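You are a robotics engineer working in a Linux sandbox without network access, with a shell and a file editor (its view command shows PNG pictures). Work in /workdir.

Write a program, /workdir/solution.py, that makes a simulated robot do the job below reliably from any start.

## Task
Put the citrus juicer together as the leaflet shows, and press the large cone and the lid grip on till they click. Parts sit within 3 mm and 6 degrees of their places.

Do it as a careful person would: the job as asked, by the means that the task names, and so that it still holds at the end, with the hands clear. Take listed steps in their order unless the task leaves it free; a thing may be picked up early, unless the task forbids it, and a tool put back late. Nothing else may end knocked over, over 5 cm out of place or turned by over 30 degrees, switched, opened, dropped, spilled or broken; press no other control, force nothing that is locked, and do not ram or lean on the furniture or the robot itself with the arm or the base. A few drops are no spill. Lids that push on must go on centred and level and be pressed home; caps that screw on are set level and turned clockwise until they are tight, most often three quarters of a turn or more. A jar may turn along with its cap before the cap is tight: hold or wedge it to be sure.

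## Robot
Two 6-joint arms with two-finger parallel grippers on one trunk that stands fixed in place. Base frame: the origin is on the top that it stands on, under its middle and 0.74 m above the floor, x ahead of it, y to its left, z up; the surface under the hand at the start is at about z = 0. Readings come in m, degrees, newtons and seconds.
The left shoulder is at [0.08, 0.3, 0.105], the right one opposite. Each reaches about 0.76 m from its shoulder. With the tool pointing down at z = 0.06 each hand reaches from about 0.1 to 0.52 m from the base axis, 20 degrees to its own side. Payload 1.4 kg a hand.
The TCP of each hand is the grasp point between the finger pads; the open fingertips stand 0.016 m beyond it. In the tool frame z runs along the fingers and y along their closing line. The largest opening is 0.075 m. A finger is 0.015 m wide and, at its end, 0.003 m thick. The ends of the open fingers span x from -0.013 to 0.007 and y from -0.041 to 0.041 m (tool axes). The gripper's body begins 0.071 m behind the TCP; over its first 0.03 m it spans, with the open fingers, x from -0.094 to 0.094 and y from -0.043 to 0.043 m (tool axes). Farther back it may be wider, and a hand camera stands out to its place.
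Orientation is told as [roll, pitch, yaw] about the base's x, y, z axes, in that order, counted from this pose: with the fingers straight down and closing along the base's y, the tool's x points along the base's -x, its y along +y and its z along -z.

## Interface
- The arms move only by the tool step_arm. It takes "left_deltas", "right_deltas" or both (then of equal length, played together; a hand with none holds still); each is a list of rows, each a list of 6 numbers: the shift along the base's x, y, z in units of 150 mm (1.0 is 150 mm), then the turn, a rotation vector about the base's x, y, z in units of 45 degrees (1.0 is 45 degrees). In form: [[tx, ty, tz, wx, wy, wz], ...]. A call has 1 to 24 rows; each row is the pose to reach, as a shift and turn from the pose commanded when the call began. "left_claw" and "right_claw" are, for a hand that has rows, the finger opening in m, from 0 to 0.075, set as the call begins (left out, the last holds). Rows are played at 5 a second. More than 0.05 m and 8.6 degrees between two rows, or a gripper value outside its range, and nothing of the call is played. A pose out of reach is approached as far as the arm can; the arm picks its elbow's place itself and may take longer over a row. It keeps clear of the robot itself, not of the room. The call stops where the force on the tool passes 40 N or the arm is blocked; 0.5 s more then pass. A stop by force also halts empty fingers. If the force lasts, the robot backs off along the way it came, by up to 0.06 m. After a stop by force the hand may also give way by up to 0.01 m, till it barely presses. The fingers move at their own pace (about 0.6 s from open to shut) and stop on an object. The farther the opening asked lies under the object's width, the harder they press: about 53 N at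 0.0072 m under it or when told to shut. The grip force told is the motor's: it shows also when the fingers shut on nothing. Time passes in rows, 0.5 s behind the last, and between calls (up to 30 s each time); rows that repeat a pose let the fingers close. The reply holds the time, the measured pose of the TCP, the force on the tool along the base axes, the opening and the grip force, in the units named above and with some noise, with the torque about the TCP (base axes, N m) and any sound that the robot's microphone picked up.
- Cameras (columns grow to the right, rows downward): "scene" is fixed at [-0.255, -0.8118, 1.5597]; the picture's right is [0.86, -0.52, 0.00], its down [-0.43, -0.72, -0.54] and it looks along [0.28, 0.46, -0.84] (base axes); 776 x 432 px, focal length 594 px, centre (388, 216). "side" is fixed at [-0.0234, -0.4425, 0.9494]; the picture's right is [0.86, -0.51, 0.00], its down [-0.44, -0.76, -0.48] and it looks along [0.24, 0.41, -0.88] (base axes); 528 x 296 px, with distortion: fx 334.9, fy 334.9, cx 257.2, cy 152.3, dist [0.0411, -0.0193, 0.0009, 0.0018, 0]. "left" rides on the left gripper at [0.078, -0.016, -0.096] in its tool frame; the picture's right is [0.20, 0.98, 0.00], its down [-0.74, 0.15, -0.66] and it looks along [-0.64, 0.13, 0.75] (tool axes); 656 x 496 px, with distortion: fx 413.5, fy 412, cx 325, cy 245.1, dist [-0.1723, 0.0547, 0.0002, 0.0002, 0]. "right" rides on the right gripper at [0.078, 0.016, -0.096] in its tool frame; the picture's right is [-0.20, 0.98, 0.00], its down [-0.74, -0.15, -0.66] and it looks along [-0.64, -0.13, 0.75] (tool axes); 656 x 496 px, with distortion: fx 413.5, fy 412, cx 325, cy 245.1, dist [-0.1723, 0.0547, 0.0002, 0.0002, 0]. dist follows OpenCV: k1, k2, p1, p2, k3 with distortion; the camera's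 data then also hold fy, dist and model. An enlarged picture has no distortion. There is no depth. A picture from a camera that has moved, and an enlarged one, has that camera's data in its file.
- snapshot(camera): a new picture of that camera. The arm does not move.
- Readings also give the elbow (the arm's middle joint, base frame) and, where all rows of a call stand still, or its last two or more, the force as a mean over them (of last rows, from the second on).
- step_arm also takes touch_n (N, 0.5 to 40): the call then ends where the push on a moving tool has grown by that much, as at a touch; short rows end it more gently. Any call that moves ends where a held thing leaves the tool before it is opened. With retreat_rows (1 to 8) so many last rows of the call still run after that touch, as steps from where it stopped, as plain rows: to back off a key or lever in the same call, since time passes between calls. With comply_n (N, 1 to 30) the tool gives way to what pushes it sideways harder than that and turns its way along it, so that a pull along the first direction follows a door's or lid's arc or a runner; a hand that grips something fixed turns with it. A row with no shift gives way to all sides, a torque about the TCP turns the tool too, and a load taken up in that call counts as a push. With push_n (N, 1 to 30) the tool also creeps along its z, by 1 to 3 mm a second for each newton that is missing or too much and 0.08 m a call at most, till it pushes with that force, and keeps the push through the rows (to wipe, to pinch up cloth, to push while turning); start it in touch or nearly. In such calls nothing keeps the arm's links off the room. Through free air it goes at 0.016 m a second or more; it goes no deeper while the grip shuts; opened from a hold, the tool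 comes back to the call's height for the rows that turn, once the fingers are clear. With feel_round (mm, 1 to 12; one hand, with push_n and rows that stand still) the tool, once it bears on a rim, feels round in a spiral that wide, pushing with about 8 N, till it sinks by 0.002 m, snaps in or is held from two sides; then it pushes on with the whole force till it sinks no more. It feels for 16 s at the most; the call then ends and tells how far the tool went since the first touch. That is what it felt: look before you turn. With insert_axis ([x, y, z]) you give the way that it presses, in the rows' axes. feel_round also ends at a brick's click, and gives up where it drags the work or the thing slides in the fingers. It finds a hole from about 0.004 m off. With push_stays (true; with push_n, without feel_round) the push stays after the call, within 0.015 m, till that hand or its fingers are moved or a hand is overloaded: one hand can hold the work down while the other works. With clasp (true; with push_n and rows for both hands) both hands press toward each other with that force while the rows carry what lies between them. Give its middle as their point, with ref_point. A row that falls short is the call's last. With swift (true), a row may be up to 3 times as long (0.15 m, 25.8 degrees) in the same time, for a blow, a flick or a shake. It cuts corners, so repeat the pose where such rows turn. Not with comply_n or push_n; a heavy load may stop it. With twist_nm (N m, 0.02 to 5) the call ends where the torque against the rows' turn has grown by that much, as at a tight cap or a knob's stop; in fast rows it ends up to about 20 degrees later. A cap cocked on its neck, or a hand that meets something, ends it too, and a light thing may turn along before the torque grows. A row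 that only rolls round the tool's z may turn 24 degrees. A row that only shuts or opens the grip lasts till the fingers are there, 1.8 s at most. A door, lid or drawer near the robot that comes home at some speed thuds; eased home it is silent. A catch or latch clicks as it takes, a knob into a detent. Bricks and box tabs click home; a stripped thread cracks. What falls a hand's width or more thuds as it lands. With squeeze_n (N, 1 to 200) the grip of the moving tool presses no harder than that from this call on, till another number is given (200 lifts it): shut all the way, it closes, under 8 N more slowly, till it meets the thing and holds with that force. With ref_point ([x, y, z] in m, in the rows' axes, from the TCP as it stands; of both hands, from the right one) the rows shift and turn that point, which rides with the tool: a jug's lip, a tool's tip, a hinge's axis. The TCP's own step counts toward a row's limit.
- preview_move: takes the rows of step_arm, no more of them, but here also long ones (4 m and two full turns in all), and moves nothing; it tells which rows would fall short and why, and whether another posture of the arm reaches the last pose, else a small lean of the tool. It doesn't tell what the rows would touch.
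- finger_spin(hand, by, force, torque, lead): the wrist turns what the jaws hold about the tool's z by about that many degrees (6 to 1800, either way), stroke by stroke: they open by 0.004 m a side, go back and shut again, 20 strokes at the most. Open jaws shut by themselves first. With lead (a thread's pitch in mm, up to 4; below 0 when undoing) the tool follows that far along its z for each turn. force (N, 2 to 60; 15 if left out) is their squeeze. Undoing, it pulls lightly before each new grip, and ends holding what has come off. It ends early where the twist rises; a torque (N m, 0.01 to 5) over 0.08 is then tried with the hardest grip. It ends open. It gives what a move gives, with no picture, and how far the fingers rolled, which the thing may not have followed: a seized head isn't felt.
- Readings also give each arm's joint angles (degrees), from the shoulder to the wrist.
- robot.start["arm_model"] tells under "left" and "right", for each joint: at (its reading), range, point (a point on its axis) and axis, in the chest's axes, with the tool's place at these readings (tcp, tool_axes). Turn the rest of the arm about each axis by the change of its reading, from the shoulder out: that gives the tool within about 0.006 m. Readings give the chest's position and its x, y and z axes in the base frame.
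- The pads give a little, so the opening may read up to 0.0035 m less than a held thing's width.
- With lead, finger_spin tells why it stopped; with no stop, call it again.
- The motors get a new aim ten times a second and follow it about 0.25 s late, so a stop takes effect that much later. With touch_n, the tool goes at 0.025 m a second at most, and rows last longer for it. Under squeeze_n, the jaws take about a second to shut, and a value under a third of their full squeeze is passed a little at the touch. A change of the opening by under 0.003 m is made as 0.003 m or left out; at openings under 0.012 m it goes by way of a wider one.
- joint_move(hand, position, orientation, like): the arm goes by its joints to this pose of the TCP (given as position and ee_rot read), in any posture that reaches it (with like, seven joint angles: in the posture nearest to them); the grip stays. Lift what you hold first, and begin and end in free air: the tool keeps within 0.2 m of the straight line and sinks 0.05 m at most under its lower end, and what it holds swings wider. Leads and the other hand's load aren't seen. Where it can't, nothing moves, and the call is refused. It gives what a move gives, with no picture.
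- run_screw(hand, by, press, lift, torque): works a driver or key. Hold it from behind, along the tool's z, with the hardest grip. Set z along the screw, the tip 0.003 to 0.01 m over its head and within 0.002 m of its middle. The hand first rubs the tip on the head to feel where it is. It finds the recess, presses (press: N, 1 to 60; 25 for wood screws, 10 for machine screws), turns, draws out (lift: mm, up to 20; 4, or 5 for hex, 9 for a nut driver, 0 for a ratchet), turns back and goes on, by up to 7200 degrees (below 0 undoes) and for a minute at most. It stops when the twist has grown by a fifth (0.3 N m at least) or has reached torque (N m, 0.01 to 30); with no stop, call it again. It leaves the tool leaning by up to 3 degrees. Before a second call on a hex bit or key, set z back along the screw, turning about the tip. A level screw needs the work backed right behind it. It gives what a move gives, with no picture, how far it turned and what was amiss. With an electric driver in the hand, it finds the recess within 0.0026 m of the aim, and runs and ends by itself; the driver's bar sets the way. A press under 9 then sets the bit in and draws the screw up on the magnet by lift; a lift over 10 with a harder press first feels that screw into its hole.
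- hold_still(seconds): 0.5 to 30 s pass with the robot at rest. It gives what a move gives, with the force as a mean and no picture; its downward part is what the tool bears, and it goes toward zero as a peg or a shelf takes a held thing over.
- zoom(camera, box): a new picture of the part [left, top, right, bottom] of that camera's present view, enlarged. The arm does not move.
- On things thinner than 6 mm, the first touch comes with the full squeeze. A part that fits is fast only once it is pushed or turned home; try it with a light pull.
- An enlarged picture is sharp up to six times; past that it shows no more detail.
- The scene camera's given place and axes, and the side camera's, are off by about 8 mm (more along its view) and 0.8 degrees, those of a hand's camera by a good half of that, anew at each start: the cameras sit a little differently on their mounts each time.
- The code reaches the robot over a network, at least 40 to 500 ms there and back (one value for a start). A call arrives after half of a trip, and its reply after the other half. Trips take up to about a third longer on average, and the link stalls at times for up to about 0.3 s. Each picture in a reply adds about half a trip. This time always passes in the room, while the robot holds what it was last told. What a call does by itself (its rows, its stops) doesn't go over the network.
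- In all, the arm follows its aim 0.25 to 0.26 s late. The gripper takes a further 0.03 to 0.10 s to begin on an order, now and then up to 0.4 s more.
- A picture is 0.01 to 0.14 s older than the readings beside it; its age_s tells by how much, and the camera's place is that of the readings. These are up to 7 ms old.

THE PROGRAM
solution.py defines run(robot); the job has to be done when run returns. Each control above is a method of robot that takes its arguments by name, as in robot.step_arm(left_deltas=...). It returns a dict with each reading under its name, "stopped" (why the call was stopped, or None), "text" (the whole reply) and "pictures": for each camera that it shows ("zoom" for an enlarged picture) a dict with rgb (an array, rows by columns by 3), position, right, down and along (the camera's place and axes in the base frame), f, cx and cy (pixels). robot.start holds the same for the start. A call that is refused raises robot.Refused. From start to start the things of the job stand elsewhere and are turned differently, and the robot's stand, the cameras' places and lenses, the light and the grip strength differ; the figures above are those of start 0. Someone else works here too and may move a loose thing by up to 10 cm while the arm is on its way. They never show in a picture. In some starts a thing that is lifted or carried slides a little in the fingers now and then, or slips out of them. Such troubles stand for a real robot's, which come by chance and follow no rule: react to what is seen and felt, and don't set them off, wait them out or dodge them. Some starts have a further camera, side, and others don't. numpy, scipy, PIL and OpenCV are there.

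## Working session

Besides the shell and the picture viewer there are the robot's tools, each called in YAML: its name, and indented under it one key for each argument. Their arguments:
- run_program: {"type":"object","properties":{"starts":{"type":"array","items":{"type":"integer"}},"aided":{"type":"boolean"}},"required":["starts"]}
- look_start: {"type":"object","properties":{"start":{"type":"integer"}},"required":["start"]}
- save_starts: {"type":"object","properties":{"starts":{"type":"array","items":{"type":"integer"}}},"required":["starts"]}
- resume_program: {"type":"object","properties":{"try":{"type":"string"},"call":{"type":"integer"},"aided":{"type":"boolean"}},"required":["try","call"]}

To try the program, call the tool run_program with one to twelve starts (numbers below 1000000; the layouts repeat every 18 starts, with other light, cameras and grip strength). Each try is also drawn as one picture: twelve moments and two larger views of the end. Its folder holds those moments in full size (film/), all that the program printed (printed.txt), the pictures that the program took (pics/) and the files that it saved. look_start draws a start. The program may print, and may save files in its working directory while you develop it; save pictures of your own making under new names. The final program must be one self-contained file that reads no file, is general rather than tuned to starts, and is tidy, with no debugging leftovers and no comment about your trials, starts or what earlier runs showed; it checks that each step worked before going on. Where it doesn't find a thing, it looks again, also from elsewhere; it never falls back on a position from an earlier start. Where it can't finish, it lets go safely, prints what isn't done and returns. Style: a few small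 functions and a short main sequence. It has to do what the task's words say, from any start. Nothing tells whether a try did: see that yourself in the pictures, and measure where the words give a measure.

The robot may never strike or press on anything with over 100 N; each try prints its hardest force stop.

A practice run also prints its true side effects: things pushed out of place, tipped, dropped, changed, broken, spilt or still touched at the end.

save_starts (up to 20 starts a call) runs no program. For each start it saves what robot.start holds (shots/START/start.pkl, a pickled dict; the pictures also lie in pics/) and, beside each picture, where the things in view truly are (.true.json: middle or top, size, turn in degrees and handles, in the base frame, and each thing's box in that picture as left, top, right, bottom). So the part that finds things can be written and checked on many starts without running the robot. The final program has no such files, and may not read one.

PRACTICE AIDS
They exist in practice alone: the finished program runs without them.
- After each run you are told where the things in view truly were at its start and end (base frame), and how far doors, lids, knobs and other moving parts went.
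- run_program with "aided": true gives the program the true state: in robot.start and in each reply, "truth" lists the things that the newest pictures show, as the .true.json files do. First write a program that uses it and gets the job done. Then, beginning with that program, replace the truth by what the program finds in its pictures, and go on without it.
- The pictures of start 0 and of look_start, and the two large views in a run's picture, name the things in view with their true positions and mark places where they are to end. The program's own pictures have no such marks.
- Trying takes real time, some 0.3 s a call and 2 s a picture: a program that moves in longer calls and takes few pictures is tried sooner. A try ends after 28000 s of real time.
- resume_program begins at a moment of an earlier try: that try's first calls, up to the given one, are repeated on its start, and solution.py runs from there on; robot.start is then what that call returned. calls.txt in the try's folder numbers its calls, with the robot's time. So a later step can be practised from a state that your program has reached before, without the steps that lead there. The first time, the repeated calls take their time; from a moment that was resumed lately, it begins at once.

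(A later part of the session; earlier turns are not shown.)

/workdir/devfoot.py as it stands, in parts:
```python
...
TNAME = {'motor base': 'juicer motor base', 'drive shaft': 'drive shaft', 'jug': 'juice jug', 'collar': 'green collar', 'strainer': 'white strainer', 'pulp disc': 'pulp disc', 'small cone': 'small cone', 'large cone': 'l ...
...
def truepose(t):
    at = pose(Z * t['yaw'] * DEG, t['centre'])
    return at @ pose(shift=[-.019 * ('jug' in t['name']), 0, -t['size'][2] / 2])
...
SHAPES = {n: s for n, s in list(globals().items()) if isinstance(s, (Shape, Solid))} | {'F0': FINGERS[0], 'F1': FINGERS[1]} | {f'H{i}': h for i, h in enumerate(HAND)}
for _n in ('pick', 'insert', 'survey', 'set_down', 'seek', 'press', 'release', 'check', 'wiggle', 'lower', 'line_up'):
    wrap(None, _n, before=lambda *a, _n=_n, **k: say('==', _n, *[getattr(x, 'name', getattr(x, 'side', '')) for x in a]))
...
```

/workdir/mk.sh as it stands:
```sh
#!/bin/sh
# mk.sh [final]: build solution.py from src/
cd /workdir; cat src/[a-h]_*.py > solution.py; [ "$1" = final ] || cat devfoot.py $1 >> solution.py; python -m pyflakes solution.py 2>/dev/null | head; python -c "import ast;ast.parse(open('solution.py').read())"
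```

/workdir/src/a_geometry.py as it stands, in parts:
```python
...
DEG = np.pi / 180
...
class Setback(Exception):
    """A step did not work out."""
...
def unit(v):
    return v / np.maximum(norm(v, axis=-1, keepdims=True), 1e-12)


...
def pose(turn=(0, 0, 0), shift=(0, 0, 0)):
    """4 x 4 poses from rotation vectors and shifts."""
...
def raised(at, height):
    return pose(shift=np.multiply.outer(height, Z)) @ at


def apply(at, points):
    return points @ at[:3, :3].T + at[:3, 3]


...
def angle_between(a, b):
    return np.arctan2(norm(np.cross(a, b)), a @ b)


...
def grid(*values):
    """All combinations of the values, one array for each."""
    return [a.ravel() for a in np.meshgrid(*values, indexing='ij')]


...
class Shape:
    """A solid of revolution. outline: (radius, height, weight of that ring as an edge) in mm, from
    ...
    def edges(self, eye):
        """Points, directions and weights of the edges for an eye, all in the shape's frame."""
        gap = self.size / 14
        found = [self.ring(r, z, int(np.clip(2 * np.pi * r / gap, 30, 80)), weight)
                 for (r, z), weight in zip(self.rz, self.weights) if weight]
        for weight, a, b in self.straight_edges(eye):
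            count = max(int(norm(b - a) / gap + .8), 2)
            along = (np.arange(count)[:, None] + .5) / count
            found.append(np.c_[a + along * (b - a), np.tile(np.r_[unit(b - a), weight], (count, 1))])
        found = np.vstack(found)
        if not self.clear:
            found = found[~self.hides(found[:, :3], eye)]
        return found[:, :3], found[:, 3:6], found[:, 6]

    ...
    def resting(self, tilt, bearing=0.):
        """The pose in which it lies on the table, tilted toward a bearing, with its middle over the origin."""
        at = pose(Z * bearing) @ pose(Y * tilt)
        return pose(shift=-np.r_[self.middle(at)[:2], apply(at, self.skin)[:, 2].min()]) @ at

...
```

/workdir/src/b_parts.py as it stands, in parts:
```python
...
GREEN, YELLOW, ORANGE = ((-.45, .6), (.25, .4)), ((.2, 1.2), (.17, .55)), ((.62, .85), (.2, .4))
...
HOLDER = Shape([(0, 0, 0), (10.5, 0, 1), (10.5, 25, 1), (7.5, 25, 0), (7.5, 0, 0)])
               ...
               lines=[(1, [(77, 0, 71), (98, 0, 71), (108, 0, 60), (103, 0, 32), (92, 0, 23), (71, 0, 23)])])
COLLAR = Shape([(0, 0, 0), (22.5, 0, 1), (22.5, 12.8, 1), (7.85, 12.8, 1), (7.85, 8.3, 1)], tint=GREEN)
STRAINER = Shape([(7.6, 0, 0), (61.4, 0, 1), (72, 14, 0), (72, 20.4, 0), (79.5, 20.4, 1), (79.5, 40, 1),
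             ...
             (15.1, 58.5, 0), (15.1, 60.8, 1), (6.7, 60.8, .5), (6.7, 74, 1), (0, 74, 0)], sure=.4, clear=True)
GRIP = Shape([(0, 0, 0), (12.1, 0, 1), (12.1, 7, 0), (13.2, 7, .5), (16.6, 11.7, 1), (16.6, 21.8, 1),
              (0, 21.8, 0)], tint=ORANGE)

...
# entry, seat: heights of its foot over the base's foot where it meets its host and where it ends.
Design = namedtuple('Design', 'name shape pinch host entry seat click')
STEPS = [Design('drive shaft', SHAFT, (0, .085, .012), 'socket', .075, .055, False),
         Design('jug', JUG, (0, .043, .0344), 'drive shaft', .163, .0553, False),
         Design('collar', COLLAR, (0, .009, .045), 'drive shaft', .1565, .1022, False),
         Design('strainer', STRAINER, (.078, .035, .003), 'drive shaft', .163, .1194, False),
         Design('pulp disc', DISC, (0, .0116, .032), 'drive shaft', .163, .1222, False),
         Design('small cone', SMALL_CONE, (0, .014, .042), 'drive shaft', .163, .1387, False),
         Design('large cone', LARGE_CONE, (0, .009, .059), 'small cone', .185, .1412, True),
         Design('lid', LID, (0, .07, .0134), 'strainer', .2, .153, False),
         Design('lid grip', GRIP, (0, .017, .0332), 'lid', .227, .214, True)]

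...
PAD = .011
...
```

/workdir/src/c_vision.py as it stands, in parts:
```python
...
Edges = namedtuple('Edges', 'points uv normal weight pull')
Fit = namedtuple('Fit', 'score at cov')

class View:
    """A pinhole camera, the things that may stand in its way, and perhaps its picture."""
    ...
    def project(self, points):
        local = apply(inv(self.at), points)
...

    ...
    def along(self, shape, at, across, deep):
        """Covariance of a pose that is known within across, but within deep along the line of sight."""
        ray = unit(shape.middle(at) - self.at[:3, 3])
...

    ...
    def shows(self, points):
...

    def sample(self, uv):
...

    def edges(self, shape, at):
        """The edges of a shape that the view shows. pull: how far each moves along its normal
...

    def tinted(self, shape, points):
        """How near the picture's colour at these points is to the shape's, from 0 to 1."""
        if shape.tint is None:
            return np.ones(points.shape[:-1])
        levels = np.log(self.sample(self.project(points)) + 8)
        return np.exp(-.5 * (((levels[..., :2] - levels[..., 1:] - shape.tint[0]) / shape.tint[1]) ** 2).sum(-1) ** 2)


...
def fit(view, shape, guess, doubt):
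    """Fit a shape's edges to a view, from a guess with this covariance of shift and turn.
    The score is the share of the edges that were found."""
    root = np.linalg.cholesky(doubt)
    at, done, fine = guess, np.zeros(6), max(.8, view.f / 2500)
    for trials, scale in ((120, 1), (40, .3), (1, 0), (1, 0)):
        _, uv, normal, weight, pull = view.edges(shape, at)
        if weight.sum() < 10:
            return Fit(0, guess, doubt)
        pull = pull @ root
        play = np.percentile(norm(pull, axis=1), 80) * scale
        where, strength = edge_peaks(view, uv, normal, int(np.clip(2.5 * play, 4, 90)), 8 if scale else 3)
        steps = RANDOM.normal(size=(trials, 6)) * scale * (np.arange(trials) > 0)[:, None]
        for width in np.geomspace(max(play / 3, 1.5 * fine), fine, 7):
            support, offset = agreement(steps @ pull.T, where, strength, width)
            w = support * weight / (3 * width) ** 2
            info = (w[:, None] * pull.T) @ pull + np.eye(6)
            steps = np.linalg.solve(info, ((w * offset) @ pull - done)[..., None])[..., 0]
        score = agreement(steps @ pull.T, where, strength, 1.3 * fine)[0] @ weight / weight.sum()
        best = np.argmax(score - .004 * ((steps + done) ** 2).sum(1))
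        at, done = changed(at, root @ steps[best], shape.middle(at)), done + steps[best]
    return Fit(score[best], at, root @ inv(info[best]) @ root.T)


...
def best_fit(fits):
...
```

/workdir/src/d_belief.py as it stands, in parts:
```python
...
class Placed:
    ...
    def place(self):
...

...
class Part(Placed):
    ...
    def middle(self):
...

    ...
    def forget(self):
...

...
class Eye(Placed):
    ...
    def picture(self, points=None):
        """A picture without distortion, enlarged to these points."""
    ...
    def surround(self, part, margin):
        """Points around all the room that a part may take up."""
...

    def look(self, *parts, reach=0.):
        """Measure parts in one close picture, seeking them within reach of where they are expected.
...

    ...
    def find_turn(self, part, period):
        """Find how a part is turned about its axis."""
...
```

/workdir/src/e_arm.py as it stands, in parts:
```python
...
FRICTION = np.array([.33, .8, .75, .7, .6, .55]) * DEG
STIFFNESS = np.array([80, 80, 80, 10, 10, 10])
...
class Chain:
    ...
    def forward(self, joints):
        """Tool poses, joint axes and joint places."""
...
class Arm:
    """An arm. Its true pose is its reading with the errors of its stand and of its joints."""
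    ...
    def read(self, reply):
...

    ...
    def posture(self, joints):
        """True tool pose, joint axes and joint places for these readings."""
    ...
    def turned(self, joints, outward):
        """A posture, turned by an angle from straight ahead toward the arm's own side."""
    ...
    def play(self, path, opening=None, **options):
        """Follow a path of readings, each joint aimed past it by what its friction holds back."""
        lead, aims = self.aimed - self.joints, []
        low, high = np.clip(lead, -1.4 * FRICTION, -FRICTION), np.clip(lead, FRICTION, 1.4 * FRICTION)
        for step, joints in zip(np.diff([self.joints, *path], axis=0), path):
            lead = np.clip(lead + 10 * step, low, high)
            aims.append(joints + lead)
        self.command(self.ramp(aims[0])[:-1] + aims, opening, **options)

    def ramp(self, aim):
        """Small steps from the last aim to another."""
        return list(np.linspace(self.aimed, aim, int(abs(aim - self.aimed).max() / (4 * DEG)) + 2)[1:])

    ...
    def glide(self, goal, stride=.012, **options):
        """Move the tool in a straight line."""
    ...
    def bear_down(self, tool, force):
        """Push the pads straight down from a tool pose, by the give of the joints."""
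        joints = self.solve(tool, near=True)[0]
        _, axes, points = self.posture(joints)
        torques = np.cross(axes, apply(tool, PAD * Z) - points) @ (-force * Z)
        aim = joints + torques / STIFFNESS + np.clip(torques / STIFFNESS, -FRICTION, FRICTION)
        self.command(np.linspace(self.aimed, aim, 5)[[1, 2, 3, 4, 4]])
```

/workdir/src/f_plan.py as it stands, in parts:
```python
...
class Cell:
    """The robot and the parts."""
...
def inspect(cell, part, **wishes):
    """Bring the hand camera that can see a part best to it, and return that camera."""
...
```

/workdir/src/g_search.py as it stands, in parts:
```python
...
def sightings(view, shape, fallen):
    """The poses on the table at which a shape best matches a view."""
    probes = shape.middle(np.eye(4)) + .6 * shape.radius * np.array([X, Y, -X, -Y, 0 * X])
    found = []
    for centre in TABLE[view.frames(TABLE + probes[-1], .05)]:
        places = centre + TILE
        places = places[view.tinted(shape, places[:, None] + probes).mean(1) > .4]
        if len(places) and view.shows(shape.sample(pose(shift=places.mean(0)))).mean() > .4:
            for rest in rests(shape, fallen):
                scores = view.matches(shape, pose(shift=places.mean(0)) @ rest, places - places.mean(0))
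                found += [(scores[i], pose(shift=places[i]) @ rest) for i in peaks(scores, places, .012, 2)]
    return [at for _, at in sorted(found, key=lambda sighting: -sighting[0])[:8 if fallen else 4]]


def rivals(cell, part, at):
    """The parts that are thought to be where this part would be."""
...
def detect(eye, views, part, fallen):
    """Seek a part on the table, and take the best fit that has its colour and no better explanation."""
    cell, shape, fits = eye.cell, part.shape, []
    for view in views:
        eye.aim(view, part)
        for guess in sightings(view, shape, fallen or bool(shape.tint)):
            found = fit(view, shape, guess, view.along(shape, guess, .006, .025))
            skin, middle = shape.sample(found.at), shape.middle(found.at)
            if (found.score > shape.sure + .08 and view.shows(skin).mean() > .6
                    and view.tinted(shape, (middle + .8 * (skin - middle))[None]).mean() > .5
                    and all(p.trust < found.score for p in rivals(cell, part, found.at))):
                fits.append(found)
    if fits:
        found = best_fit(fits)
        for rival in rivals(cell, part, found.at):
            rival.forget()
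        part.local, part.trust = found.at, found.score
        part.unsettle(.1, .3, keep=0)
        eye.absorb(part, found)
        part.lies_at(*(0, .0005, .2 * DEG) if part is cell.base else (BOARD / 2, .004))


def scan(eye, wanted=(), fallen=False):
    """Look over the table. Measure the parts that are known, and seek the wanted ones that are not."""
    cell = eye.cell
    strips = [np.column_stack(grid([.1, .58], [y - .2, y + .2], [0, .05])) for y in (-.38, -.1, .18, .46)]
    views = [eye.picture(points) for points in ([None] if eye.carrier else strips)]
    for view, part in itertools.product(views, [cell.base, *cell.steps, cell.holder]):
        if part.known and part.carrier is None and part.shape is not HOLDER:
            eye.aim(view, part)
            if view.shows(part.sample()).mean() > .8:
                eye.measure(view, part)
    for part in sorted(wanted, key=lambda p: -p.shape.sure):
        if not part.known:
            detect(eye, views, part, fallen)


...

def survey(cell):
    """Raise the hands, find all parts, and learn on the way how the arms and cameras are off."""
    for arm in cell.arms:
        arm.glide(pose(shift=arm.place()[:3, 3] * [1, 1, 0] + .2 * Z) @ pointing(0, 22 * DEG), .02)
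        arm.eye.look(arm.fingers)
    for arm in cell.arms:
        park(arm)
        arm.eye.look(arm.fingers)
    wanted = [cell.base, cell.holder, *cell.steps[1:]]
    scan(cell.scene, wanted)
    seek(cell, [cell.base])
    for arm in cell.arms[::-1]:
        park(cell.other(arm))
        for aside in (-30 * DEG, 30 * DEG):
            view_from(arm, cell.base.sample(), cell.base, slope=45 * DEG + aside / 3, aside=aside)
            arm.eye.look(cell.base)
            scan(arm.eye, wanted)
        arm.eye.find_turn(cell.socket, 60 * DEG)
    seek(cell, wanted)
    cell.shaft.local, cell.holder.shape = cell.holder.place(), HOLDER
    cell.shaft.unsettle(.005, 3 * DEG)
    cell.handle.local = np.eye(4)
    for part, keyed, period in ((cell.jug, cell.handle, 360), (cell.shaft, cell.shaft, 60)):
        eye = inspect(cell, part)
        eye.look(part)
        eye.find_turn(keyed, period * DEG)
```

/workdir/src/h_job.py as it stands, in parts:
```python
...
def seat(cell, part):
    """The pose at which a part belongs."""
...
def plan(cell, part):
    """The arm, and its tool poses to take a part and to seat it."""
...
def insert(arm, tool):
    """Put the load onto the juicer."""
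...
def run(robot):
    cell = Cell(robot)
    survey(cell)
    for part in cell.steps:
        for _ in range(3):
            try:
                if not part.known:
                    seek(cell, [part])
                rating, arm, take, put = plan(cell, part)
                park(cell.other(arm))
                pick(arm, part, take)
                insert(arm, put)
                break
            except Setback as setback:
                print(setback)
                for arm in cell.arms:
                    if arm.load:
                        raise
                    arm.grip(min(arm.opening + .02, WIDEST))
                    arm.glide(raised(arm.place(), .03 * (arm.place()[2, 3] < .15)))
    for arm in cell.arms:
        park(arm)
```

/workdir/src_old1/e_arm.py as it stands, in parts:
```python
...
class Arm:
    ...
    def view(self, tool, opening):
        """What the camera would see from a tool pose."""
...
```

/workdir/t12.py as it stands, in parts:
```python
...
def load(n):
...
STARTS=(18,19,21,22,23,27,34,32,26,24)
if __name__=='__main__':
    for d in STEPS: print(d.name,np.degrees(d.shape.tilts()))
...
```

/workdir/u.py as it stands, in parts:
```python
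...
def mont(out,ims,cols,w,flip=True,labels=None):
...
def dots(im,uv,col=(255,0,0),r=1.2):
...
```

```bash
cd /workdir; python - <<'E'
def sub(f,*pairs):
    s=open(f).read()
    for a,b in pairs:
        assert a in s,(f,a); s=s.replace(a,b)
    open(f,'w').write(s)
open('ed.py','w').write('''def sub(f,*pairs):
    import glob
    f=glob.glob(f'/workdir/src/{f}_*.py')[0] if len(f)==1 else f
    s=open(f).read()
    for a,b in pairs:
        assert s.count(a)==1,(f,s.count(a),a); s=s.replace(a,b)
    open(f,'w').write(s)
''')
from ed import sub
sub('c',("Fit = namedtuple('Fit', 'score at cov')","Fit = namedtuple('Fit', 'score at cov edges')"),
 ("return Fit(0, guess, doubt)","return Fit(0, guess, doubt, 0)"),
 ("root @ inv(info[best]) @ root.T)","root @ inv(info[best]) @ root.T, weight.sum())"))
sub('b',("COLLAR = Shape([(0, 0, 0), (22.5, 0, 1), (22.5, 12.8, 1), (7.85, 12.8, 1), (7.85, 8.3, 1)], tint=GREEN)",
 "COLLAR = Shape([(7.85, 8.3, 0), (17.6, 8.3, 0), (17.6, 0, 1), (22.5, 0, 1), (22.5, 12.8, 1), (7.85, 12.8, 1),\n                (7.85, 8.3, 1)], tint=GREEN)"),
 ("GRIP = Shape([(0, 0, 0), (12.1, 0, 1), (12.1, 7, 0), (13.2, 7, .5), (16.6, 11.7, 1), (16.6, 21.8, 1),\n              (0, 21.8, 0)]","GRIP = Shape([(0, 13, 0), (7, 13, 0), (7, 0, 1), (12.1, 0, 1), (12.1, 7, 0), (13.2, 7, .5), (16.6, 11.7, 1),\n              (16.6, 21.8, 1), (0, 21.8, 0)]"),
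 ("'name shape pinch host entry seat click')","'name shape pinch host entry seat click weight', defaults=(False, .2))"),
 (".075, .055, False)",".075, .055)"),(".0553, False)",".0553, weight=2.5)"),(".1022, False)",".1022)"),(".1194, False)",".1194, weight=1)"),
 (".1222, False)",".1222)"),(".1387, False)",".1387)"),(".1412, True)",".1412, click=True)"),(".153, False)",".153, weight=1)"),(".214, True)",".214, click=True)"))
sub('e',("""        lead, aims = self.aimed - self.joints, []
""","""        weight = self.load.design.weight if self.load else 0
        lead, aims = self.aimed - self.joints - self.strain(self.joints, weight), []
"""),("aims.append(joints + lead)","aims.append(joints + lead + self.strain(joints, weight))"),
("""    def ramp(self, aim):""","""    def strain(self, joints, force):
        \"\"\"How far past a posture the soft joints are aimed to bear a downward force at the pads.\"\"\"
        tool, axes, points = self.chain.forward(joints)
        return np.cross(axes, apply(tool, PAD * Z) - points)[:, 2] * force / STIFFNESS

    def ramp(self, aim):"""),
("""        _, axes, points = self.posture(joints)
        torques = np.cross(axes, apply(tool, PAD * Z) - points) @ (-force * Z)
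        aim = joints + torques / STIFFNESS + np.clip(torques / STIFFNESS, -FRICTION, FRICTION)
""","""        lead = self.strain(joints, -force)
        aim = joints + lead + np.clip(lead, -FRICTION, FRICTION)
"""))
sub('g',("""        found = best_fit(fits)
        for rival""","""        found = max(fits, key=lambda f: f.score ** 3 * f.edges * (1 + .2 * (f.at[2, 2] > .9) + .1 * (f.at[2, 2] > .99)))
        for rival"""),
("if part.known and part.carrier is None and part.shape is not HOLDER:","if eye.carrier and part.known and part.carrier is None and part.shape is not HOLDER:"))
E
cat > t13.py <<'E'
exec(open('t12.py').read().split("if __name__")[0])
for n in map(int,sys.argv[1:]):
    cell,views,T=load(n); t0=time.time(); out=[]
    for part in sorted([cell.base,cell.holder,*cell.steps[1:]],key=lambda p:-p.shape.sure):
        for v in views: v.rel=getattr(v,'rel',inv(cell.scene.place())@v.at)
        detect(cell.scene,views,part,False)
    for part in [cell.base,cell.holder,*cell.steps[1:]]:
        t=T[TNAME[part.name.replace('holder','drive shaft')]]
        vis=0
        for v in views: cell.scene.aim(v,part); vis=max(vis,v.shows(part.shape.sample(truepose(t))).mean())
        if not part.known: out.append(f'{part.name[:9]} MISS(vis {vis:.1f})'); continue
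        e=norm(part.middle()-t['centre'])*1e3; tl=angle_between(part.place()[:3,2],Z)/DEG
        out.append(f"{part.name[:9]} {part.trust:.2f} {e:.0f}"+(f" T{tl:.0f}/{t['tilt']}" if max(tl,t['tilt'])>6 else ''))
    print(n,round(time.time()-t0),' | '.join(out))
E
(python t13.py 18 19 21 22 23 > /tmp/1.txt &  python t13.py 27 34 32 26 24 > /tmp/2.txt; wait); cat /tmp/1.txt /tmp/2.txt
```

```text
18 20 motor bas MISS(vis 0.3) | holder 0.67 16 | jug 0.50 28 | collar 0.87 20 | strainer MISS(vis 0.5) | pulp disc 0.86 21 | small con MISS(vis 0.0) | large con 0.92 25 | lid MISS(vis 0.0) | lid grip MISS(vis 0.0)
19 23 motor bas 0.81 17 | holder 0.65 20 | jug 0.55 21 | collar 0.87 22 | strainer MISS(vis 0.4) | pulp disc 0.88 21 | small con MISS(vis 0.0) | large con 0.94 25 | lid 0.59 20 | lid grip MISS(vis 1.0)
21 19 motor bas MISS(vis 0.0) | holder 0.62 15 | jug 0.60 23 | collar 0.86 16 | strainer 0.77 25 | pulp disc 0.87 16 | small con MISS(vis 0.8) | large con 0.87 13 T12/12 | lid 0.51 24 | lid grip 0.82 34
22 25 motor bas 0.83 5 | holder 0.58 10 | jug 0.52 25 | collar 0.84 9 | strainer 0.79 11 | pulp disc 0.89 11 | small con MISS(vis 0.0) | large con 0.91 12 | lid 0.65 12 | lid grip 0.65 8 T2/21
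23 27 motor bas 0.79 16 | holder 0.60 14 | jug 0.59 34 | collar 0.84 15 | strainer 0.72 16 | pulp disc 0.88 15 | small con MISS(vis 0.2) | large con 0.89 17 T9/11 | lid 0.65 16 | lid grip 0.78 18 T177/180
27 26 motor bas 0.78 16 | holder 0.66 11 | jug 0.52 26 | collar 0.85 11 | strainer MISS(vis 0.6) | pulp disc 0.89 11 | small con 0.70 17 | large con 0.94 10 | lid 0.66 15 | lid grip MISS(vis 1.0)
34 24 motor bas 0.79 15 | holder 0.64 17 | jug MISS(vis 0.7) | collar 0.83 19 | strainer 0.65 13 | pulp disc 0.89 20 | small con 0.79 15 | large con 0.91 24 | lid 0.62 16 | lid grip 0.89 18
32 17 motor bas 0.74 10 | holder 0.67 13 | jug MISS(vis 0.4) | collar 0.84 11 | strainer MISS(vis 0.2) | pulp disc 0.89 10 | small con 0.79 14 | large con 0.92 6 | lid MISS(vis 0.0) | lid grip MISS(vis 0.0)
26 29 motor bas 0.80 17 | holder 0.70 19 | jug 0.61 4 | collar 0.86 21 | strainer MISS(vis 0.2) | pulp disc 0.89 21 | small con 0.79 19 | large con 0.93 24 | lid 0.60 13 | lid grip 0.91 11
24 21 motor bas 0.78 4 | holder 0.68 9 | jug 0.59 16 | collar 0.89 10 | strainer MISS(vis 0.0) | pulp disc 0.88 10 | small con MISS(vis 0.0) | large con 0.92 12 | lid MISS(vis 0.6) | lid grip MISS(vis 0.0)
```

```bash
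cd /workdir; cat > /tmp/a.py <<'E'
import os; os.chdir('/workdir'); import sys; sys.path.insert(0,'.')
exec(open('t12.py').read().split("if __name__")[0])
ims=[];lab=[]
for n,k in ((19,8),(27,8),(22,8),(23,8),(21,5)):
    cell,views,T=load(n); part=cell.steps[k]; t=T[TNAME[part.name]]; shape=part.shape
    v=max(views,key=lambda v:v.shows(shape.sample(truepose(t))).mean()+v.f/1e5); cell.scene.aim(v,part)
    fs=[fit(v,shape,g,v.along(shape,g,.006,.025)) for g in sightings(v,shape,True)]
    fs.sort(key=lambda f:-f.score); print(n,t['tilt'],[(round(f.score,2),int(f.edges),int(np.degrees(angle_between(f.at[:3,2],Z))),int(norm(shape.middle(f.at)-t['centre'])*1e3)) for f in fs])
    c=v.project(shape.middle(fs[0].at)) if norm(shape.middle(fs[0].at)-t['centre'])<.06 else v.project(np.array(t['centre']))
    M=np.array([[6,0,200-6*c[0]],[0,6,200-6*c[1]]]); im=cv2.warpAffine(v.rgb,M,(400,400),flags=cv2.INTER_CUBIC)
    ims.append(im.copy()); dots(im,v.edges(shape,fs[0].at).uv*6+M[:,2],(0,0,255)); ims.append(im); lab+=[n,n]
mont('v/a.png',ims[::2]+ims[1::2],5,300,flip=False)
E
python /tmp/a.py
```

```text
19 90 [(np.float64(0.56), 151, 12, 11), (np.float64(0.56), 151, 12, 8), (np.float64(0.55), 156, 9, 10), (np.float64(0.54), 153, 15, 8), (np.float64(0.54), 157, 16, 7), (np.float64(0.51), 204, 93, 14), (np.float64(0.43), 155, 65, 6), (np.float64(0.41), 154, 65, 7)]
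27 69 [(np.float64(0.52), 157, 13, 20), (np.float64(0.48), 190, 18, 10), (np.float64(0.48), 176, 2, 23), (np.float64(0.48), 191, 17, 10), (np.float64(0.46), 195, 17, 10), (np.float64(0.44), 87, 69, 468), (np.float64(0.36), 168, 69, 10), (np.float64(0.35), 98, 68, 458)]
22 21 [(np.float64(0.65), 171, 2, 14), (np.float64(0.63), 164, 12, 15), (np.float64(0.57), 153, 11, 17), (np.float64(0.57), 139, 13, 20), (np.float64(0.57), 131, 19, 13), (np.float64(0.57), 130, 17, 17), (np.float64(0.52), 154, 16, 12), (np.float64(0.51), 134, 15, 13)]
23 180 [(np.float64(0.79), 254, 177, 28), (np.float64(0.78), 143, 9, 26), (np.float64(0.78), 145, 9, 28), (np.float64(0.77), 144, 10, 26), (np.float64(0.76), 147, 11, 25), (np.float64(0.76), 147, 10, 28), (np.float64(0.76), 149, 11, 26), (np.float64(0.73), 149, 10, 29)]
21 0 []Traceback (most recent call last):
  File "/tmp/a.py", line 9, in <module>
    c=v.project(shape.middle(fs[0].at)) if norm(shape.middle(fs[0].at)-t['centre'])<.06 else v.project(np.array(t['centre']))
                                                             ~~^^^
IndexError: list index out of range
```

View /workdir/v/a.png

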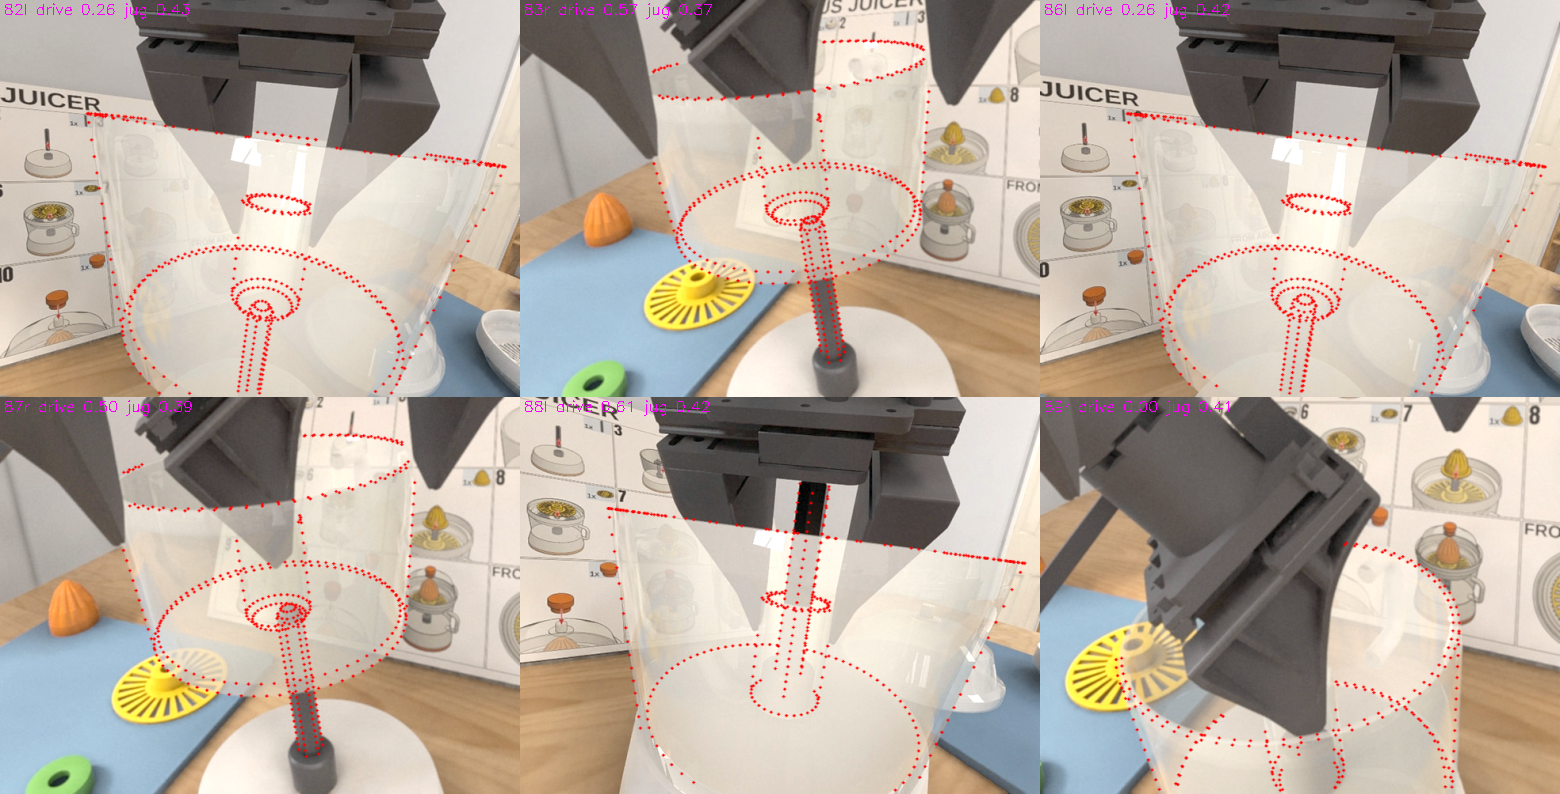

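```bash
cd /workdir; sed -i 's/    c=v.project(shape.middle(fs\[0\].at)) if/    fs=fs or [Fit(0,truepose(t),0,0)]\n    c=v.project(shape.middle(fs[0].at)) if/' /tmp/a.py; python /tmp/a.py >/dev/null
```

```text
(no output)
```

View /workdir/v/a.png

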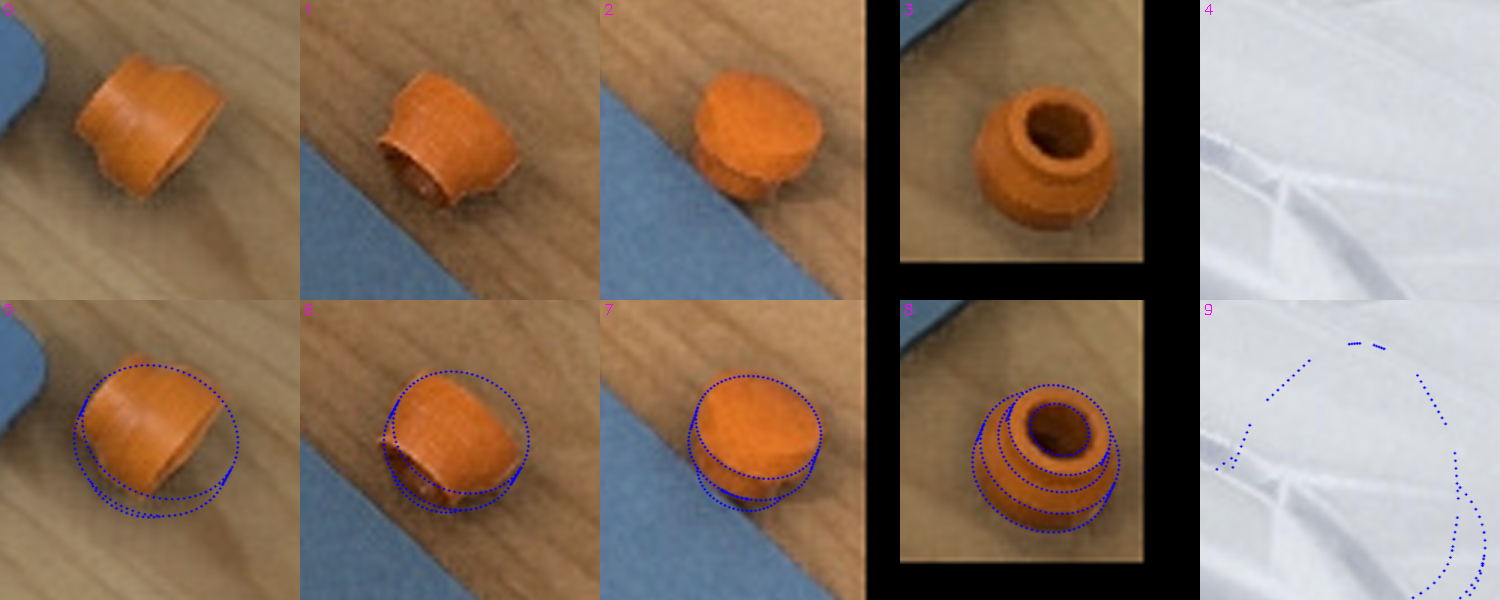

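```bash
cd /workdir; python - <<'E'
from ed import sub
sub('a',("""        found = [self.ring(r, z, int(np.clip(2 * np.pi * r / gap, 30, 80)), weight)
                 for (r, z), weight in zip(self.rz, self.weights) if weight]
""","""        found = []
        for i, ((r, z), weight) in enumerate(zip(self.rz, self.weights)):
            ring = self.ring(r, z, int(np.clip(2 * np.pi * r / gap, 30, 80)), weight)
            if self.smooth and not self.clear and 0 < i < len(self.normals):
                sight = np.c_[unit(ring[:, :2]) @ eye[:2] - r, eye[2] - ring[:, 2]]
                ring[(sight @ self.normals[i - 1]) * (sight @ self.normals[i]) < 0, 6] = 1
            found.append(ring[ring[:, 6] > 0])
"""))
sub('b',("(12.1, 7, 0), (13.2, 7, .5), (16.6, 11.7, 1),\n","(12.1, 7, 0), (13.2, 7, .1), (16.6, 11.7, .2),\n"))
sub('c',("""    def tinted(self, shape, points):
        \"\"\"How near the picture's colour at these points is to the shape's, from 0 to 1.\"\"\"
        if shape.tint is None:
            return np.ones(points.shape[:-1])
        levels = np.log(self.sample(self.project(points)) + 8)
        return np.exp(-.5 * (((levels[..., :2] - levels[..., 1:] - shape.tint[0]) / shape.tint[1]) ** 2).sum(-1) ** 2)
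""","""    def tinted(self, shape, uv):
        \"\"\"How near the picture's colour at these pixels is to the shape's, from 0 to 1.\"\"\"
        if shape.tint is None:
            return np.ones(uv.shape[:-1])
        levels = np.log(self.sample(uv) + 8)
        return np.exp(-.5 * (((levels[..., :2] - levels[..., 1:] - shape.tint[0]) / shape.tint[1]) ** 2).sum(-1) ** 2)

    def overlap(self, shape, at):
        \"\"\"How well a shape's silhouette and the patch of its colour cover each other, from 0 to 1.\"\"\"
        if shape.tint is None:
            return 1.
        outline = self.project(apply(at, shape.skin))
        spread = np.linspace(-.65, .65, 50) * np.ptp(outline, axis=0).max()
        uv = (outline.min(0) + outline.max(0)) / 2 + np.column_stack(grid(spread, spread))
        inside = (np.c_[uv, np.ones(len(uv))] @ ConvexHull(outline).equations.T).max(1) < 0
        colour = self.tinted(shape, uv[None])[0] > .4
        return (inside & colour).sum() / (inside | colour).sum()
"""))
sub('g',("view.tinted(shape, places[:, None] + probes)","view.tinted(shape, view.project(places[:, None] + probes))"),
("""            skin, middle = shape.sample(found.at), shape.middle(found.at)
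            if (found.score > shape.sure + .08 and view.shows(skin).mean() > .6
                    and view.tinted(shape, (middle + .8 * (skin - middle))[None]).mean() > .5
                    and all(p.trust < found.score for p in rivals(cell, part, found.at))):
                fits.append(found)
""","""            overlap, upright = view.overlap(shape, found.at), 1 + .1 * np.digitize(found.at[2, 2], (.9, .99))
            if (found.score > shape.sure + .08 and overlap > .4 and view.shows(shape.sample(found.at)).mean() > .6
                    and all(p.trust < found.score for p in rivals(cell, part, found.at))):
                fits.append(((found.score * overlap) ** 3 * found.edges * upright, found))
"""),
("found = max(fits, key=lambda f: f.score ** 3 * f.edges * (1 + .2 * (f.at[2, 2] > .9) + .1 * (f.at[2, 2] > .99)))","found = max(fits, key=lambda rated: rated[0])[1]"))
E
sed -i 's/(round(f.score,2),int(f.edges)/(float(round(f.score,2)),float(round(v.overlap(shape,f.at),2)),int(f.edges)/; s/,(21,5))/,(18,4))/' /tmp/a.py; python /tmp/a.py
```

```text
19 90 [(0.62, 0.76, 168, 93, 14), (0.57, 0.56, 148, 12, 8), (0.55, 0.56, 153, 15, 7), (0.54, 0.56, 155, 9, 9), (0.53, 0.56, 155, 16, 7), (0.49, 0.49, 168, 93, 8), (0.41, 0.57, 154, 66, 6), (0.41, 0.56, 152, 65, 7)]
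27 69 [(0.56, 0.94, 188, 69, 8), (0.48, 0.73, 172, 2, 24), (0.48, 0.8, 180, 17, 11), (0.47, 0.8, 180, 17, 11), (0.46, 0.79, 184, 17, 10), (0.46, 0.79, 185, 17, 10), (0.36, 0.74, 164, 69, 11), (0.34, 0.16, 95, 68, 459)]
22 21 [(0.64, 0.85, 167, 2, 13), (0.63, 0.83, 162, 11, 15), (0.56, 0.66, 128, 18, 16), (0.56, 0.64, 131, 13, 18), (0.56, 0.66, 128, 19, 13), (0.56, 0.63, 152, 11, 16), (0.52, 0.64, 152, 15, 12), (0.52, 0.65, 132, 15, 13)]
23 180 [(0.8, 0.91, 207, 176, 29), (0.78, 0.92, 143, 9, 27), (0.78, 0.92, 141, 9, 26), (0.77, 0.92, 142, 10, 26), (0.76, 0.91, 145, 11, 25), (0.75, 0.92, 146, 10, 28), (0.74, 0.91, 148, 11, 25), (0.73, 0.92, 147, 11, 28)]
18 0 [(0.81, 0.93, 124, 179, 23), (0.8, 0.93, 124, 179, 23), (0.8, 0.92, 200, 0, 14), (0.79, 0.93, 199, 0, 16), (0.79, 0.92, 200, 0, 14), (0.7, 0.89, 200, 3, 7), (0.4, 0.72, 200, 11, 5), (0.38, 0.72, 199, 9, 12)]
```

View /workdir/v/a.png

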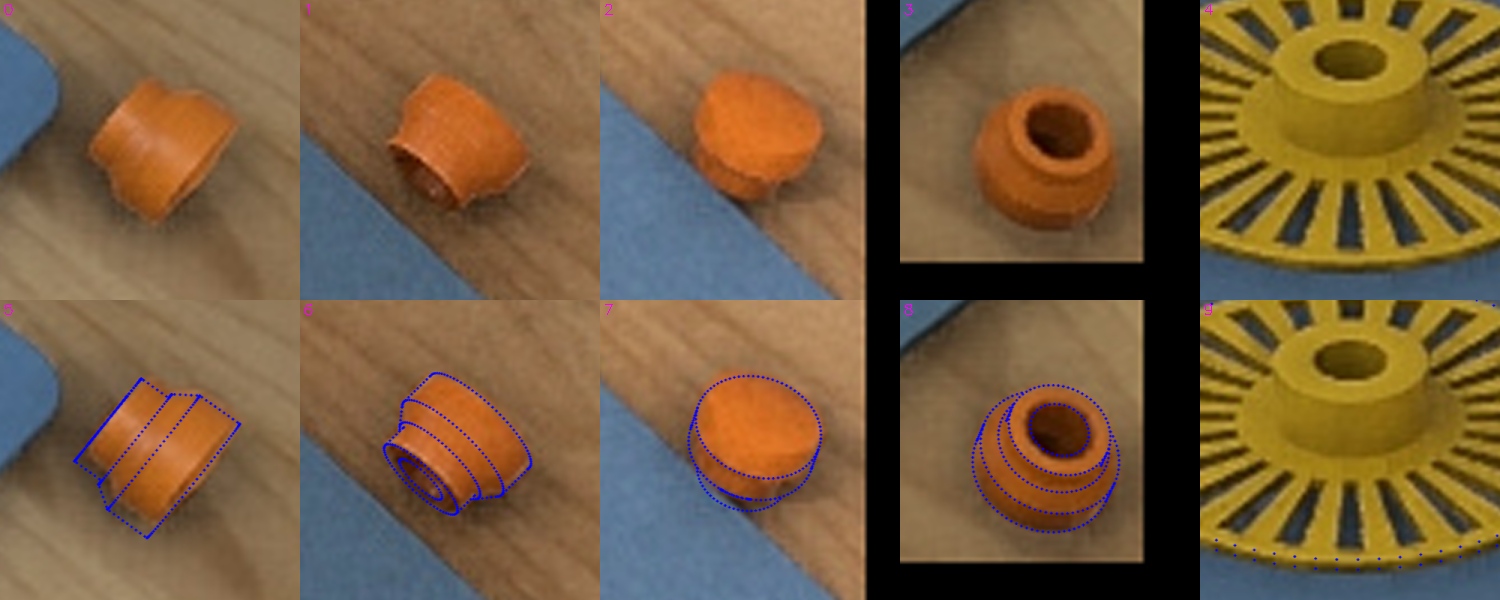

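```bash
cd /workdir; cat > /tmp/b.py <<'E'
import os; os.chdir('/workdir'); import sys; sys.path.insert(0,'.')
exec(open('t12.py').read().split("def load")[0])
SH={d.name:d.shape for d in STEPS}
for run in ('009_start12','011_start15','011_start13','015_start15','015_start13'):
    L=pickle.load(open(f'runs/{run}/log.pkl','rb')); P={e[1]:e for e in L if e[0]=='pic'}; res={}
    for e in L:
        if e[0]=='fit' and e[2] in SH and SH[e[2]].tint and e[3]['score']>.6 and P[e[1]][2]!='scene':
            p=P[e[1]][3]; rgb=cv2.imdecode(np.frombuffer(p['jpg'],np.uint8),1); v=View(e[3]['cam'],p['f'],p['centre'],rgb.shape[1::-1],rgb); sh=SH[e[2]]; at=e[3]['at']
            m=sh.middle(at); uv=v.project(m+(sh.sample(at)-m)*.8); Lg=np.log(v.sample(uv[None])[0]+8)
            res.setdefault((e[2],P[e[1]][2][0]),[]).append((*np.median(Lg[:,:2]-Lg[:,1:],0),v.overlap(sh,at)))
    print(run,' | '.join(f"{k[0][:7]}{k[1]} {np.median(r,0)} {np.min(r,0)[2]:.1f}" for k,r in sorted(res.items())))
E
python /tmp/b.py
```

```text
009_start12 collarl [-0.35  0.7   0.91] 0.2 | collarr [-0.39  0.67  0.57] 0.2 | large cl [0.42 0.62 0.43] 0.4 | large cr [0.6  0.82 0.86] 0.7 | lid gril [0.59 0.85 0.79] 0.7 | lid grir [0.57 0.93 0.83] 0.8 | pulp dil [0.25 1.17 0.79] 0.5 | pulp dir [0.23 0.99 0.73] 0.2 | small cl [0.28 1.33 0.88] 0.8
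011_start15 collarl [-0.44  0.74  0.95] 0.6 | collarr [0.06 0.11 0.53] 0.3 | large cl [0.62 0.92 0.86] 0.8 | large cr [0.62 0.78 0.85] 0.8 | lid grir [0.62 0.87 0.67] 0.6 | pulp dil [0.25 1.35 0.86] 0.8 | pulp dir [0.23 1.27 0.84] 0.8 | small cl [0.22 1.33 0.93] 0.8
011_start13 collarl [-0.45  0.6   0.87] 0.7 | collarr [-0.01  0.01  0.54] 0.4 | large cl [0.58 0.84 0.81] 0.6 | large cr [0.59 0.79 0.87] 0.9 | pulp dil [0.21 1.05 0.84] 0.8 | pulp dir [0.18 0.86 0.8 ] 0.7 | small cl [0.19 1.17 0.86] 0.8
015_start15 collarl [-0.44  0.8   0.92] 0.9 | large cl [0.65 0.99 0.94] 0.9 | large cr [0.63 0.79 0.85] 0.8 | pulp dil [0.25 1.3  0.87] 0.9 | pulp dir [0.25 1.36 0.86] 0.9 | small cl [0.23 1.36 0.95] 0.9
015_start13 collarl [-0.49  0.66  0.91] 0.8 | collarr [-0.33  0.38  0.78] 0.8 | large cl [0.65 0.98 0.94] 0.9 | large cr [0.59 0.78 0.86] 0.9 | pulp dil [0.21 1.01 0.89] 0.9 | pulp dir [0.2  1.15 0.87] 0.9 | small cl [0.19 1.24 0.96] 1.0
```

```bash
cd /workdir
cat > t10.py <<'E'
import pickle,glob,sys,time,json
exec(''.join(open(f).read() for f in sorted(glob.glob('src/[a-h]_*.py'))))
exec(open('devfoot.py').read().split('def wrap')[0])
np.set_printoptions(precision=2,suppress=True,linewidth=200)
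def world(n):
    st=pickle.load(open(f'shots/{n}/start.pkl','rb')); T={}
    for f in glob.glob(f'shots/{n}/pics/*.true.json'):
        d=json.load(open(f)); d=d if isinstance(d,list) else d.get('things',d)
        for o in d: T[o['name']]=o
    class R: start=st
    cell=Cell(R)
    for p in [cell.base,*cell.steps]:
        t=T[TNAME[p.name]]; p.local=truepose(t)
        if t['tilt']>25: p.local=pose(shift=np.r_[t['centre'][:2],0])@p.shape.resting(t['tilt']*DEG,t['yaw']*DEG)
    cell.handle.local=np.eye(4); cell.holder.shape=HOLDER; cell.holder.local=cell.shaft.place()
    return cell
if __name__=='__main__':
  for n in map(int,sys.argv[1:]):
    cell=world(n); out=[]; t0=time.time()
    for part in cell.steps:
        r,arm,take,put=plan(cell,part)
        out.append(f"{part.name.split()[0][:5]} {arm.side[0]}{r:.1f} {np.degrees(np.arccos(-take[2,2])):.0f}" if r>.25 else f'{part.name.upper()}!{r:.1f}')
        part.local=seat(cell,part); cell.stack.append(part)
    print(n,cell.base.place()[:2,3],' | '.join(out),round(time.time()-t0))
E
(python t10.py 0 1 2 3 4 5 6 7 8 > /tmp/1.txt &  python t10.py 9 10 11 12 13 14 15 16 17 > /tmp/2.txt; wait); cat /tmp/1.txt /tmp/2.txt
```

```text
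0 [ 0.4 -0. ] drive l1.1 25 | jug l1.0 35 | colla l1.0 30 | strai r1.0 30 | pulp l1.0 30 | small r1.0 30 | large l1.0 30 | lid r0.9 45 | lid r1.0 40 17
1 [0.4  0.01] drive r1.0 30 | jug l1.0 35 | colla l1.1 25 | strai r1.0 30 | pulp l1.0 30 | small r1.0 30 | large l1.0 30 | lid r0.9 45 | LID GRIP!0.0 18
2 [0.34 0.01] drive l1.1 25 | jug l1.1 30 | colla l1.1 25 | strai r1.1 30 | pulp l1.1 25 | small l1.1 25 | large l1.1 30 | lid r0.9 40 | lid r1.0 35 18
3 [ 0.33 -0.04] drive r1.1 25 | jug l1.0 30 | colla l1.1 25 | strai r1.1 25 | pulp l1.1 25 | small l1.0 25 | large l1.0 30 | lid r1.0 40 | lid r1.0 35 18
4 [ 0.36 -0.01] drive l1.1 25 | jug l1.0 30 | colla l1.1 25 | strai r1.1 30 | pulp l1.1 25 | small r1.1 25 | large l1.0 30 | lid r0.9 40 | lid r1.0 35 18
5 [0.41 0.01] drive l1.1 25 | jug l1.0 35 | colla l1.0 30 | strai r1.0 30 | pulp l1.0 30 | small l1.0 30 | large l1.0 30 | lid r0.9 45 | LID GRIP!0.0 19
6 [0.41 0.14] drive r0.7 50 | jug l1.1 30 | colla l1.1 25 | strai l1.0 25 | pulp l1.1 25 | small l1.1 25 | large l1.1 25 | lid l0.9 40 | lid l0.8 40 17
7 [0.37 0.06] drive l1.1 25 | jug l1.1 30 | colla l1.1 25 | strai r1.0 35 | pulp l1.1 25 | small l1.1 25 | large l1.0 30 | lid r0.9 45 | lid r0.9 40 18
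8 [ 0.36 -0.1 ] drive r1.1 25 | jug l0.9 40 | colla r1.0 20 | strai r1.1 25 | pulp l1.0 35 | small r1.1 25 | large l1.0 35 | lid r1.0 40 | lid r1.0 35 17
9 [0.44 0.07] drive l1.0 30 | jug l1.0 35 | colla l1.1 25 | strai r0.9 40 | pulp l1.0 30 | small l1.0 30 | large l1.0 30 | lid l0.8 45 | lid r0.8 23 16
10 [0.46 0.  ] drive l1.0 30 | jug l0.9 35 | colla l1.0 30 | strai r1.0 35 | pulp l1.0 35 | small l1.0 35 | large l1.0 35 | lid r0.8 50 | lid r0.9 45 16
11 [0.39 0.1 ] drive r0.8 45 | jug l1.1 30 | colla l1.1 25 | strai r1.0 35 | pulp l1.1 25 | small l1.1 25 | large l1.1 25 | lid l0.9 40 | lid r0.9 45 17
12 [ 0.34 -0.  ] drive l1.1 25 | jug l1.1 30 | colla l1.0 35 | strai r1.1 30 | pulp l1.1 25 | small l1.1 25 | large l1.0 30 | lid r0.9 40 | lid r1.0 35 21
13 [0.43 0.01] drive l1.0 30 | jug l1.0 35 | colla l1.0 30 | strai r1.0 35 | pulp l1.0 30 | small l1.0 30 | large l1.0 35 | lid r0.9 45 | lid r0.9 40 17
14 [0.33 0.21] drive l1.1 20 | jug l1.1 30 | colla l0.9 35 | strai l1.0 25 | pulp l1.1 20 | small l1.1 25 | large l1.1 25 | lid l0.9 40 | lid l0.8 45 17
15 [0.38 0.01] drive l1.1 25 | jug l1.0 30 | colla l1.1 25 | strai r1.1 30 | pulp l1.0 30 | small l1.0 30 | large l1.0 30 | lid r0.9 45 | lid r1.0 40 17
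16 [0.39 0.1 ] drive l1.0 30 | jug l1.1 30 | colla l1.1 25 | strai r1.0 35 | pulp l1.1 25 | small l1.1 25 | large l1.0 25 | lid l0.9 40 | lid r0.9 45 17
17 [0.4  0.01] drive l1.0 30 | jug l1.0 35 | colla l1.0 25 | strai r1.0 30 | pulp l1.0 30 | small l1.0 30 | large l1.0 30 | lid r0.9 45 | lid r0.9 40 17
```

```bash
cd /workdir; python - <<'E'
from ed import sub
sub('g',("""    cell.handle.local = np.eye(4)
    for part, keyed, period in ((cell.jug, cell.handle, 360), (cell.shaft, cell.shaft, 60)):
        eye = inspect(cell, part)
        eye.look(part)
        eye.find_turn(keyed, period * DEG)
""","""    examine(cell, cell.jug)
"""),
("""def survey(cell):""","""def examine(cell, part):
    \"\"\"Look closely at a part on the table, and find out anew how it lies and how it is turned.\"\"\"
    eye = inspect(cell, part, distance=.2 + 1.5 * part.shape.size)
    if part is cell.shaft:
        eye.find_turn(part, 60 * DEG)
        return
    view, fallen = eye.picture(eye.surround(part, .015)), part.place()[2, 2] < .9
    part.forget()
    detect(eye, [view], part, fallen)
    if not part.known:
        scan(eye, [part])
        raise Setback(f'the {part.name} is not where it was')
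    if part is cell.jug:
        cell.handle.local = np.eye(4)
        eye.find_turn(cell.handle, 360 * DEG)


def survey(cell):"""))
sub('h',("""                rating, arm, take, put = plan(cell, part)
""","""                examine(cell, part)
                rating, arm, take, put = plan(cell, part)
                if rating < .1:
                    return
"""),("""                    arm.glide(raised(arm.place(), .03 * (arm.place()[2, 3] < .15)))
""","""                    arm.glide(raised(arm.place(), .03 * (arm.place()[2, 3] < .15)))
        else:
            return
"""))
sub('devfoot.py',("'seek', 'press',","'seek', 'examine', 'press',"))
E
./mk.sh; python - <<'E'
import json,glob
for n in range(18):
    T={}
    for f in glob.glob(f'/workdir/shots/{n}/pics/*.true.json'):
        d=json.load(open(f)); d=d if isinstance(d,list) else d.get('things',d)
        for o in d: T[o['name']]=o
    l=T['juicer leaflet']; print(round(l['centre'][0]-T['juicer motor base']['centre'][0],3),end=' ')
print(l)
E
```

```text
0.27 0.27 0.331 0.28 0.289 0.26 0.244 0.286 0.303 0.232 0.201 0.276 0.328 0.222 0.328 0.29 0.28 0.256 {'name': 'juicer leaflet', 'centre': [0.66, 0.03, 0.133], 'size': [0.42, 0.193, 0.265], 'yaw': -91.0, 'tilt': 0, 'foot_top_z': [0.0, 0.265], 'box': [-18, 267, 213, 514]}
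```

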